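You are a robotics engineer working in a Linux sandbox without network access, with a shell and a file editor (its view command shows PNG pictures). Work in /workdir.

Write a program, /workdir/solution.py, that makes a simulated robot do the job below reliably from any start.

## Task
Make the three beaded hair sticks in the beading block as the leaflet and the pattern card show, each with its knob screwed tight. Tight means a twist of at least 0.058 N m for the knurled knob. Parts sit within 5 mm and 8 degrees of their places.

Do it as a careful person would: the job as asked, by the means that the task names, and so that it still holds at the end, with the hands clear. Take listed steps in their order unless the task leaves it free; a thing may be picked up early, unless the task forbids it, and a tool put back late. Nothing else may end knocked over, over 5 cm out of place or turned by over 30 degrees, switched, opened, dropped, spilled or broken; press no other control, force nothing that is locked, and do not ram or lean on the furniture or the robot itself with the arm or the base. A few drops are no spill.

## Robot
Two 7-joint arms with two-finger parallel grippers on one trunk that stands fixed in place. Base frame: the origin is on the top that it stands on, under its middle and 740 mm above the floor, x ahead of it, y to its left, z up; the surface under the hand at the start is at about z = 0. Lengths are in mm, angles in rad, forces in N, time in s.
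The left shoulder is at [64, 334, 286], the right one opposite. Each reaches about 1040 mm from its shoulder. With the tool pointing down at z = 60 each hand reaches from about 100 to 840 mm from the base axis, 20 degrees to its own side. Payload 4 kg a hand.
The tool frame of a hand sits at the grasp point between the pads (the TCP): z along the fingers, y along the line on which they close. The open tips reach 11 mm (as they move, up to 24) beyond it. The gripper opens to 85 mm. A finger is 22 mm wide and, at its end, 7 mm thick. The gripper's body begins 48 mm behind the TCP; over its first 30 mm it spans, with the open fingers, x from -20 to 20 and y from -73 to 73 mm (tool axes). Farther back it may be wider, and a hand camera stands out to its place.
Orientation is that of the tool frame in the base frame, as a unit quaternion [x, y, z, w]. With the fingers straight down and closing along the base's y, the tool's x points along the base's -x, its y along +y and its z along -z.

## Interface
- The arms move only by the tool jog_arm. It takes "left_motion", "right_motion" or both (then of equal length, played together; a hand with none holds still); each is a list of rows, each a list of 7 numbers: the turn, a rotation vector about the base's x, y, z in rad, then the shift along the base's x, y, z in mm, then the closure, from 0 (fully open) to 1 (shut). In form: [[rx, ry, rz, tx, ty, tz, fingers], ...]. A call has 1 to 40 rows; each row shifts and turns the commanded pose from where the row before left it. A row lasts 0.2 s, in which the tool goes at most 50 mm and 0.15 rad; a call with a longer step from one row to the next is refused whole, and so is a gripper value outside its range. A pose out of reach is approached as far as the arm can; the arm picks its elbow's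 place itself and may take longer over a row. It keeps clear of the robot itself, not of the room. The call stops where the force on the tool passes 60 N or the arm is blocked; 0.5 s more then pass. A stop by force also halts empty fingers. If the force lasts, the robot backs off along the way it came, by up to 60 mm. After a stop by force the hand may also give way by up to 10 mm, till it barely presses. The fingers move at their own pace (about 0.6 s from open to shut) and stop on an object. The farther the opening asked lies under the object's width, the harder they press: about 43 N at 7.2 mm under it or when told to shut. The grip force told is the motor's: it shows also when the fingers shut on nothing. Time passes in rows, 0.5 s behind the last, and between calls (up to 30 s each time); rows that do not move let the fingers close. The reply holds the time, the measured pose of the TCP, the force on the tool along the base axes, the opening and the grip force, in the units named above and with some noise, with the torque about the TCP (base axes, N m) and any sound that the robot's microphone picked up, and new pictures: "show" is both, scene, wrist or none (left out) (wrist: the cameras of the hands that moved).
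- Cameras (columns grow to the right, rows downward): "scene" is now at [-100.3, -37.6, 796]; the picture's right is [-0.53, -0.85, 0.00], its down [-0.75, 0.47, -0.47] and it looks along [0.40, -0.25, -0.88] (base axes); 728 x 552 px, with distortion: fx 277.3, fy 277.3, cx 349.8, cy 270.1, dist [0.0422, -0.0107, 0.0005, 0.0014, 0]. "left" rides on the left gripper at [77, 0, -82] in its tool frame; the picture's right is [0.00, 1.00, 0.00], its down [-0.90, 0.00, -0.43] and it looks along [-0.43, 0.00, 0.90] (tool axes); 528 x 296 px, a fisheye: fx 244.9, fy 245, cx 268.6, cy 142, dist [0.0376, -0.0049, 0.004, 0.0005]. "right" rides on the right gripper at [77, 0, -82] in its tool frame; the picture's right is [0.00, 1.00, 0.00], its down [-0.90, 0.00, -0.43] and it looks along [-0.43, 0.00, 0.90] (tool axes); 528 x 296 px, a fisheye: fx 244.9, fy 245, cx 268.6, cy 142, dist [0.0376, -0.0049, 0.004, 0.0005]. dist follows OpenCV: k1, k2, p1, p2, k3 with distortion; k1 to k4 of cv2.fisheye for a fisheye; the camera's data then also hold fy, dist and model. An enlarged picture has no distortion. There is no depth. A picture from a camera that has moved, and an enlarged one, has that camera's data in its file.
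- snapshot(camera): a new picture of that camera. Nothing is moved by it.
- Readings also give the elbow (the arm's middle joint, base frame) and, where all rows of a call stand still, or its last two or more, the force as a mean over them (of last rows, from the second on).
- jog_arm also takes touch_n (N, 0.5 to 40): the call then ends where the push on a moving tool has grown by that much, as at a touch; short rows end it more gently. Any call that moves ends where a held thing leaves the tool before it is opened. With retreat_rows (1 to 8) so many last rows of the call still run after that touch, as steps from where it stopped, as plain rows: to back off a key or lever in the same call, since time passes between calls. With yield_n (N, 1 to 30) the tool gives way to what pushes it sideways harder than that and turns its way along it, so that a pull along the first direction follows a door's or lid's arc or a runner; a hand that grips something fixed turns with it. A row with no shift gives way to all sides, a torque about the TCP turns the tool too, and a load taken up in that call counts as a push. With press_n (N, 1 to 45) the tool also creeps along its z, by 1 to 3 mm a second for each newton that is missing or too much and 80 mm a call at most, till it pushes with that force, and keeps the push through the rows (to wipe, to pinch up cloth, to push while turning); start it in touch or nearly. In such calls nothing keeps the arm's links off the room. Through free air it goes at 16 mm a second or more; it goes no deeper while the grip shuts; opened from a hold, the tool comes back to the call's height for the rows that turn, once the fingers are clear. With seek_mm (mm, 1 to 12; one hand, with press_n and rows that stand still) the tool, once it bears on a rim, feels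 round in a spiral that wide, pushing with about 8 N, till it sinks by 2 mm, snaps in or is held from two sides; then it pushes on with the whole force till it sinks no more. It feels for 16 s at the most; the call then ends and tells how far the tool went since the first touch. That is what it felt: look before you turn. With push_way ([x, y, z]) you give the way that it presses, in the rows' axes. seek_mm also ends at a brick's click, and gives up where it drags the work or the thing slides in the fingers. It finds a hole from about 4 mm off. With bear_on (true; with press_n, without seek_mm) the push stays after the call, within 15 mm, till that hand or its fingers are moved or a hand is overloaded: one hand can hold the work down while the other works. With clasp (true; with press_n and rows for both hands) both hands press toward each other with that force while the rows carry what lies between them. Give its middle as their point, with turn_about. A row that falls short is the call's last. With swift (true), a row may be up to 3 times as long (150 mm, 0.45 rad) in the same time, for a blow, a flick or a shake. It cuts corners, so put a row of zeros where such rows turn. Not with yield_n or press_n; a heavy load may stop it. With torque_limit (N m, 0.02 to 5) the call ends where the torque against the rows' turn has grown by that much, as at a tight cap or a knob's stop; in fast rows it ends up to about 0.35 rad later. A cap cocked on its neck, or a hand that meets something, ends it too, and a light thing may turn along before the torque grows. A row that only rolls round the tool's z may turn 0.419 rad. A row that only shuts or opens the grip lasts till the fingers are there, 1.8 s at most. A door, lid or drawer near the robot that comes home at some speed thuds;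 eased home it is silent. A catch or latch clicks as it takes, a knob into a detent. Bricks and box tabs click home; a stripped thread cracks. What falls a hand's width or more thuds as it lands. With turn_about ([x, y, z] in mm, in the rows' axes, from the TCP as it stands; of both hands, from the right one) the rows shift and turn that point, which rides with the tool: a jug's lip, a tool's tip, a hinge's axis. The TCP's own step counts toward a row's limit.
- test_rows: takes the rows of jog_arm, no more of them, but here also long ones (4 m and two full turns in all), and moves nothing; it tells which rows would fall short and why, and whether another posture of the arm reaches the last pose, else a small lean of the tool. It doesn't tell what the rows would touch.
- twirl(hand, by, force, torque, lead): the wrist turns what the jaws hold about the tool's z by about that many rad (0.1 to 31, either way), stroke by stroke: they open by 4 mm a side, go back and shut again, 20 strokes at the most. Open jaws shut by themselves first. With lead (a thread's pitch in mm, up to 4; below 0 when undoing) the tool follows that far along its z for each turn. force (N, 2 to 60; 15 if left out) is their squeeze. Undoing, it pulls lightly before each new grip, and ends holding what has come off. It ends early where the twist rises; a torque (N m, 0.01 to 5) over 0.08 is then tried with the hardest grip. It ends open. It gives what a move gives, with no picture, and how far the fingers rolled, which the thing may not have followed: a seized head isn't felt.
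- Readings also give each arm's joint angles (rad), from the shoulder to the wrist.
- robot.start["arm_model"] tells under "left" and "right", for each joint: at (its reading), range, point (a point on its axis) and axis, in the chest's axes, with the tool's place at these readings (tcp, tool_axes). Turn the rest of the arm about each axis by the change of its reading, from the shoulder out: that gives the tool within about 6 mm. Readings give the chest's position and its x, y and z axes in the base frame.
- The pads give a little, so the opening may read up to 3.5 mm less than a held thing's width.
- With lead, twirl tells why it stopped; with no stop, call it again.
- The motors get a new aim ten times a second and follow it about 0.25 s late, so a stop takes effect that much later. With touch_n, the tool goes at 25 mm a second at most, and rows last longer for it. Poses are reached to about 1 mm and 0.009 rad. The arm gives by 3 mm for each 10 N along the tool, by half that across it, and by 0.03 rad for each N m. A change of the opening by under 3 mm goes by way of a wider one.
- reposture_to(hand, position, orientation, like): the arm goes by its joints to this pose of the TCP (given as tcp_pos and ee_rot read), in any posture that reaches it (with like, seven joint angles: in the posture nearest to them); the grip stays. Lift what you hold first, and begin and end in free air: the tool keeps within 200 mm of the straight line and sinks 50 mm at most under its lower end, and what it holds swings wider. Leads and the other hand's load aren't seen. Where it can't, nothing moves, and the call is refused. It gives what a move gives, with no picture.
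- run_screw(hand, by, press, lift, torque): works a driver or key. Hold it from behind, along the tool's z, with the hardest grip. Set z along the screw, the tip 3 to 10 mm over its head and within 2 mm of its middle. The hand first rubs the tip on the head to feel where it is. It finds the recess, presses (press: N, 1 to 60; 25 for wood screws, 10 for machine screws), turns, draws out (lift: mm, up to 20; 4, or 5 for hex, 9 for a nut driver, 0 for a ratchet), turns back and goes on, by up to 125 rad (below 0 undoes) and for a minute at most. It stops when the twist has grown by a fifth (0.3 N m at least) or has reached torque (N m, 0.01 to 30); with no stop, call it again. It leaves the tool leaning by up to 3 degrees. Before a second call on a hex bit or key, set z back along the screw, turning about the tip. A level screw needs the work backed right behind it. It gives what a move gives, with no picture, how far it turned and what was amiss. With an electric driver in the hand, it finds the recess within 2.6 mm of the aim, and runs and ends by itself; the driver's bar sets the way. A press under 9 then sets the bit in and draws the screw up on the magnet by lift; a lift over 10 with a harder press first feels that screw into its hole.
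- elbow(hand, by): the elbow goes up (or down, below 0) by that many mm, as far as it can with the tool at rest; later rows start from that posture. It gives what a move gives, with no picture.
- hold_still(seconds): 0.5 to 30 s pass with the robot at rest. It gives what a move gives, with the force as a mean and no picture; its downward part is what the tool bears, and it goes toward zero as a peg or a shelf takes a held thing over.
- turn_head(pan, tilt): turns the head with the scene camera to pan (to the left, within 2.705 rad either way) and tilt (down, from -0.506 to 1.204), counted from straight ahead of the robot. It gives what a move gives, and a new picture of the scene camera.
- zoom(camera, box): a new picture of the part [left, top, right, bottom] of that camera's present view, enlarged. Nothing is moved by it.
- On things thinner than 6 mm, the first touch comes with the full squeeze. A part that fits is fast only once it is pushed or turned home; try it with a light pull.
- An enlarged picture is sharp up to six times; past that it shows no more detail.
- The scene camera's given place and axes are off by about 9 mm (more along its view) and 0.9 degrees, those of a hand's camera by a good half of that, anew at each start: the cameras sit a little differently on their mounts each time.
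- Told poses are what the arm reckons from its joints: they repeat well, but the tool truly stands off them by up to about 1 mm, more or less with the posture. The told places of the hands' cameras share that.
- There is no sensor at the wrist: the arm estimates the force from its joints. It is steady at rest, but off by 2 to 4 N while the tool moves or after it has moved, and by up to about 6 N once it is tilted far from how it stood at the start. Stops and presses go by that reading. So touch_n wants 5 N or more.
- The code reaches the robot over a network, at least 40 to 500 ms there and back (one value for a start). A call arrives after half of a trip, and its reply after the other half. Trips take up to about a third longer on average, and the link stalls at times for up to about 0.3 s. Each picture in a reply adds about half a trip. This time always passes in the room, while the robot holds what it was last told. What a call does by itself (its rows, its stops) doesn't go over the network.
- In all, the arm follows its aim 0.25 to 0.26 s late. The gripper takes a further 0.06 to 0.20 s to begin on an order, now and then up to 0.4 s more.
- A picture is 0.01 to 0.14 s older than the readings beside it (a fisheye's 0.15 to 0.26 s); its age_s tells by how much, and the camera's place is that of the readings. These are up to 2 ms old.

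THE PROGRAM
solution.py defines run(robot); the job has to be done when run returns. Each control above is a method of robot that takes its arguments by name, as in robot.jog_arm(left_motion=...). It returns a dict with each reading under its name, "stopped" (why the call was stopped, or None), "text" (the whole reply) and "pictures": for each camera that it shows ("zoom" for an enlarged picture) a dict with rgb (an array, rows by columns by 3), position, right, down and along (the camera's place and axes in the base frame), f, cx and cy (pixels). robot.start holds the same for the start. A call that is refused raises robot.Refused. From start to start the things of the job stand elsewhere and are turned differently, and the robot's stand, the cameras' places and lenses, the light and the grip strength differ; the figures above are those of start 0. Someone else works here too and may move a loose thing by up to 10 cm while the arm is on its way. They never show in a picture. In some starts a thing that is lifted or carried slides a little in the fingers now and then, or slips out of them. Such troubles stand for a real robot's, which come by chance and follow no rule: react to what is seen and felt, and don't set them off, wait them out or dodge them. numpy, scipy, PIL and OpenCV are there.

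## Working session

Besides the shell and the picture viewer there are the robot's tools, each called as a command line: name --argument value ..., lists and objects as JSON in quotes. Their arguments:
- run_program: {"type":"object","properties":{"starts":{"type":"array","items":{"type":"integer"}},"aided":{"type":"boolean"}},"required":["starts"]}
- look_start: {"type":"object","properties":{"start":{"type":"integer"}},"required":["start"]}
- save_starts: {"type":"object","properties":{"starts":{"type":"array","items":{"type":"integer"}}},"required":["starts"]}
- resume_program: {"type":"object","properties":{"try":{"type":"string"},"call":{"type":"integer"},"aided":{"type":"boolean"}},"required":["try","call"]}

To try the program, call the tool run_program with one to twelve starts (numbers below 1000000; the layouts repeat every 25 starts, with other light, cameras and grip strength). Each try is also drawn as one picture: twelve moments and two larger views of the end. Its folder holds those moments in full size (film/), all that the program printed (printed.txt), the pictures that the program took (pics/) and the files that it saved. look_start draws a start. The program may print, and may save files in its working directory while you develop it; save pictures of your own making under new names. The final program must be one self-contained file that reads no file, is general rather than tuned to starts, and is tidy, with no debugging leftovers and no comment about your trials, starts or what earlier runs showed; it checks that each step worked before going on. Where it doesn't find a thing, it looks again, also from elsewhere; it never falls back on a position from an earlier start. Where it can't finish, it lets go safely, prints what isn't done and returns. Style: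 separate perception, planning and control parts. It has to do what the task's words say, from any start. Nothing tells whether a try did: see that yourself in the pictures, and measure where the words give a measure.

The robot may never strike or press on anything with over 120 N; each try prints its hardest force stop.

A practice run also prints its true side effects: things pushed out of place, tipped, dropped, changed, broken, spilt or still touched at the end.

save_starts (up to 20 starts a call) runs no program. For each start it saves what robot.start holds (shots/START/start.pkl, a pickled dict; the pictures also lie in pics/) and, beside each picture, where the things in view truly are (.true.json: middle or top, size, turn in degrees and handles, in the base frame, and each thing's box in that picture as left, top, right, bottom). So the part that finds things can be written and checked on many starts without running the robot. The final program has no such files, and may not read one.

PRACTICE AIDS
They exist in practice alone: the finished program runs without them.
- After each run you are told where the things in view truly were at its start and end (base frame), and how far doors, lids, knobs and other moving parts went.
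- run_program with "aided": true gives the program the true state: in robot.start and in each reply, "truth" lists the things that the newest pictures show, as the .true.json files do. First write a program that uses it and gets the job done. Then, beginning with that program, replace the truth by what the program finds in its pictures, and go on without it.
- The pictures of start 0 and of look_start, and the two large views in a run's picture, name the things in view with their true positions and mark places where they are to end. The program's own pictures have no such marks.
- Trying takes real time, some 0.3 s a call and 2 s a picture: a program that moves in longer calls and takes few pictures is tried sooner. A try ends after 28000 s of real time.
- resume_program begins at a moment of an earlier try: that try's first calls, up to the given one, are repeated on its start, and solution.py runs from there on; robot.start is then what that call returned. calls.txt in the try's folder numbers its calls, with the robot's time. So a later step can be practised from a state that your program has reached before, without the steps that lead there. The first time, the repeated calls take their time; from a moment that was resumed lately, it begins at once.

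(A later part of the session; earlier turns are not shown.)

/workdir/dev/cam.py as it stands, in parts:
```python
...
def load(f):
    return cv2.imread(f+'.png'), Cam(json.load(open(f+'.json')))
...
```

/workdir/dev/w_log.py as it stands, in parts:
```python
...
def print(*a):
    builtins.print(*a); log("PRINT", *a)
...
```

View /workdir/dev/m52.png

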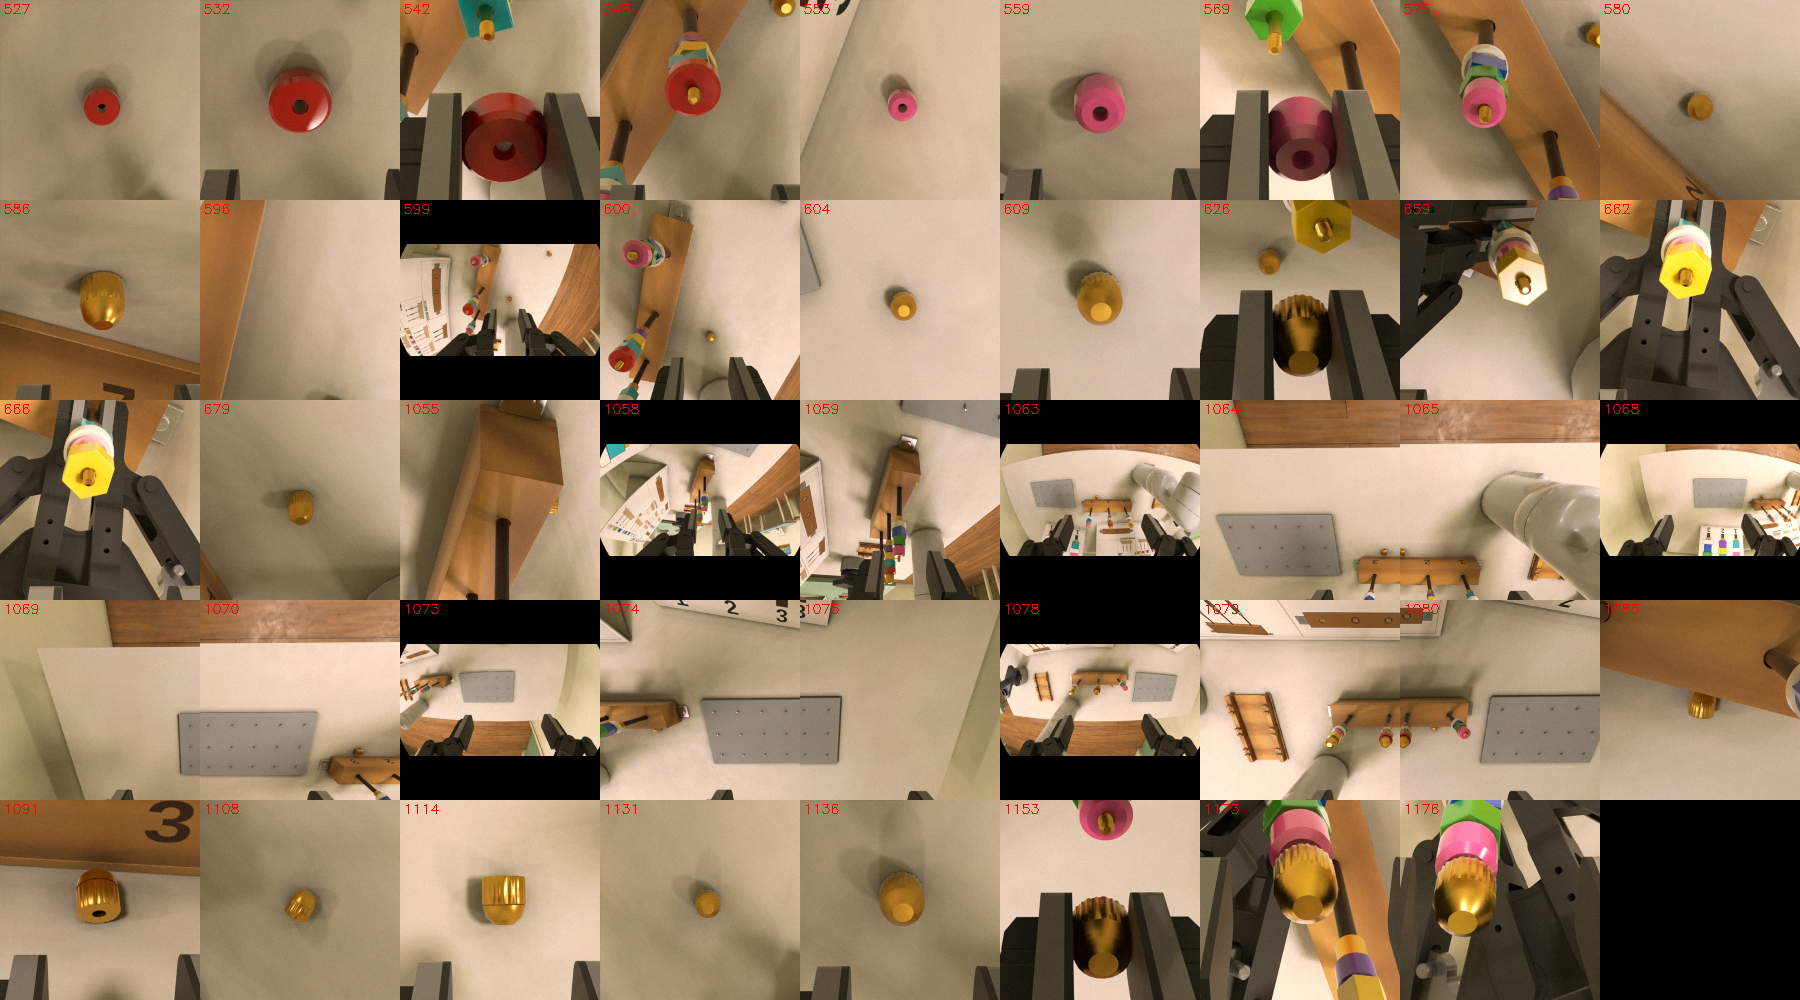

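```bash
cd /workdir; ls start0/pics shots/307 shots/307/pics; python - <<'E'
import json,glob
for f in glob.glob('shots/307/pics/*scene*.true.json')[:1]:
    d=json.load(open(f))
    L=d if isinstance(d,list) else d.get('things',d)
    print(type(d), len(L))
    for t in (L if isinstance(L,list) else L.items()): print(str(t)[:260])
E
grep -n -i "trial\|start [0-9]\|earlier run\|open(\|imwrite\|pickle\|truth" solution.py
```

```text
shots/307:
pics
start.pkl

shots/307/pics:
000_left.json
000_left.png
000_left.true.json
000_right.json
000_right.png
000_right.true.json
000_scene.json
000_scene.png
000_scene.true.json

start0/pics:
000_left.json
000_left.png
000_right.json
000_right.png
000_scene.json
000_scene.png
<class 'dict'> 16
{'name': 'hair stick', 'centre': [29.0, -210.0, 20.0], 'size': [12.0, 12.0, 168.0], 'yaw': 45.0, 'tilt': 90, 'foot_top_z': [12.0, 27.0], 'box': [391, 329, 413, 406]}
{'name': 'cube bead', 'centre': [447.0, -355.0, 7.0], 'size': [20.0, 20.0, 14.0], 'yaw': 126.0, 'tilt': 0, 'foot_top_z': [0.0, 14.0], 'box': [368, 200, 374, 208]}
{'name': 'disc bead', 'centre': [296.0, -249.0, 5.0], 'size': [19.0, 19.0, 9.0], 'yaw': -19.0, 'tilt': 0, 'foot_top_z': [0.0, 9.0], 'box': [357, 259, 365, 267]}
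{'name': 'barrel bead', 'centre': [640.0, -588.0, 7.0], 'size': [15.0, 15.0, 14.0], 'yaw': 174.0, 'tilt': 0, 'foot_top_z': [0.0, 14.0], 'box': [406, 129, 412, 134]}
{'name': 'hexagon bead', 'centre': [360.0, -288.0, 6.0], 'size': [16.0, 18.0, 12.0], 'yaw': 135.0, 'tilt': 0, 'foot_top_z': [0.0, 12.0], 'box': [360, 234, 367, 242]}
{'name': 'hair stick', 'centre': [63.0, -176.0, 20.0], 'size': [12.0, 12.0, 168.0], 'yaw': 45.0, 'tilt': 90, 'foot_top_z': [12.0, 27.0], 'box': [368, 323, 392, 398]}
{'name': 'barrel bead', 'centre': [515.0, -486.0, 7.0], 'size': [15.0, 15.0, 14.0], 'yaw': 169.0, 'tilt': 0, 'foot_top_z': [0.0, 14.0], 'box': [398, 168, 403, 174]}
{'name': 'hexagon bead', 'centre': [527.0, -449.0, 6.0], 'size': [16.0, 18.0, 12.0], 'yaw': 133.0, 'tilt': 0, 'foot_top_z': [0.0, 12.0], 'box': [384, 169, 390, 176]}
{'name': 'cube bead', 'centre': [623.0, -686.0, 7.0], 'size': [20.0, 20.0, 14.0], 'yaw': 10.0, 'tilt': 0, 'foot_top_z': [0.0, 14.0], 'box': [436, 121, 442, 128]}
{'name': 'disc bead', 'centre': [131.0, -401.0, 5.0], 'size': [19.0, 19.0, 9.0], 'yaw': -67.0, 'tilt': 0, 'foot_top_z': [0.0, 9.0]}
{'name': 'hair stick', 'centre': [97.0, -142.0, 20.0], 'size': [12.0, 12.0, 168.0], 'yaw': 45.0, 'tilt': 90, 'foot_top_z': [12.0, 27.0], 'box': [346, 316, 371, 389]}
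{'name': 'disc bead', 'centre': [587.0, -496.0, 5.0], 'size': [19.0, 19.0, 9.0], 'yaw': 126.0, 'tilt': 0, 'foot_top_z': [0.0, 9.0], 'box': [388, 151, 394, 157]}
{'name': 'cube bead', 'centre': [410.0, -550.0, 15.0], 'size': [20.0, 20.0, 14.0], 'yaw': 22.0, 'tilt': 0, 'foot_top_z': [8.0, 22.0], 'box': [437, 182, 443, 191]}
{'name': 'hexagon bead', 'centre': [165.0, -441.0, 6.0], 'size': [16.0, 18.0, 12.0], 'yaw': -11.0, 'tilt': 0, 'foot_top_z': [0.0, 12.0]}
{'name': 'barrel bead', 'centre': [305.0, -623.0, 7.0], 'size': [15.0, 15.0, 14.0], 'yaw': -23.0, 'tilt': 0, 'foot_top_z': [0.0, 14.0], 'box': [481, 203, 487, 209]}
{'name': 'knurled knob', 'centre': [369.0, -733.0, 8.0], 'size': [14.0, 14.0, 15.0], 'yaw': -70.0, 'tilt': 0, 'foot_top_z': [0.0, 15.0]}
```

View /workdir/start0/pics/000_scene.png

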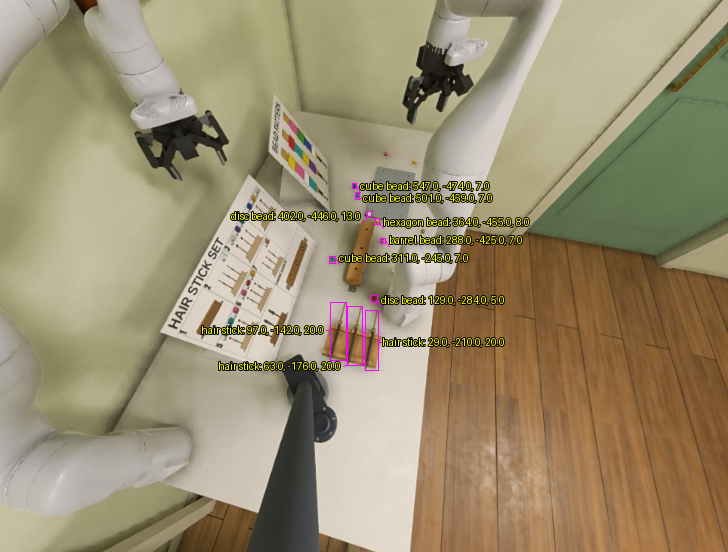

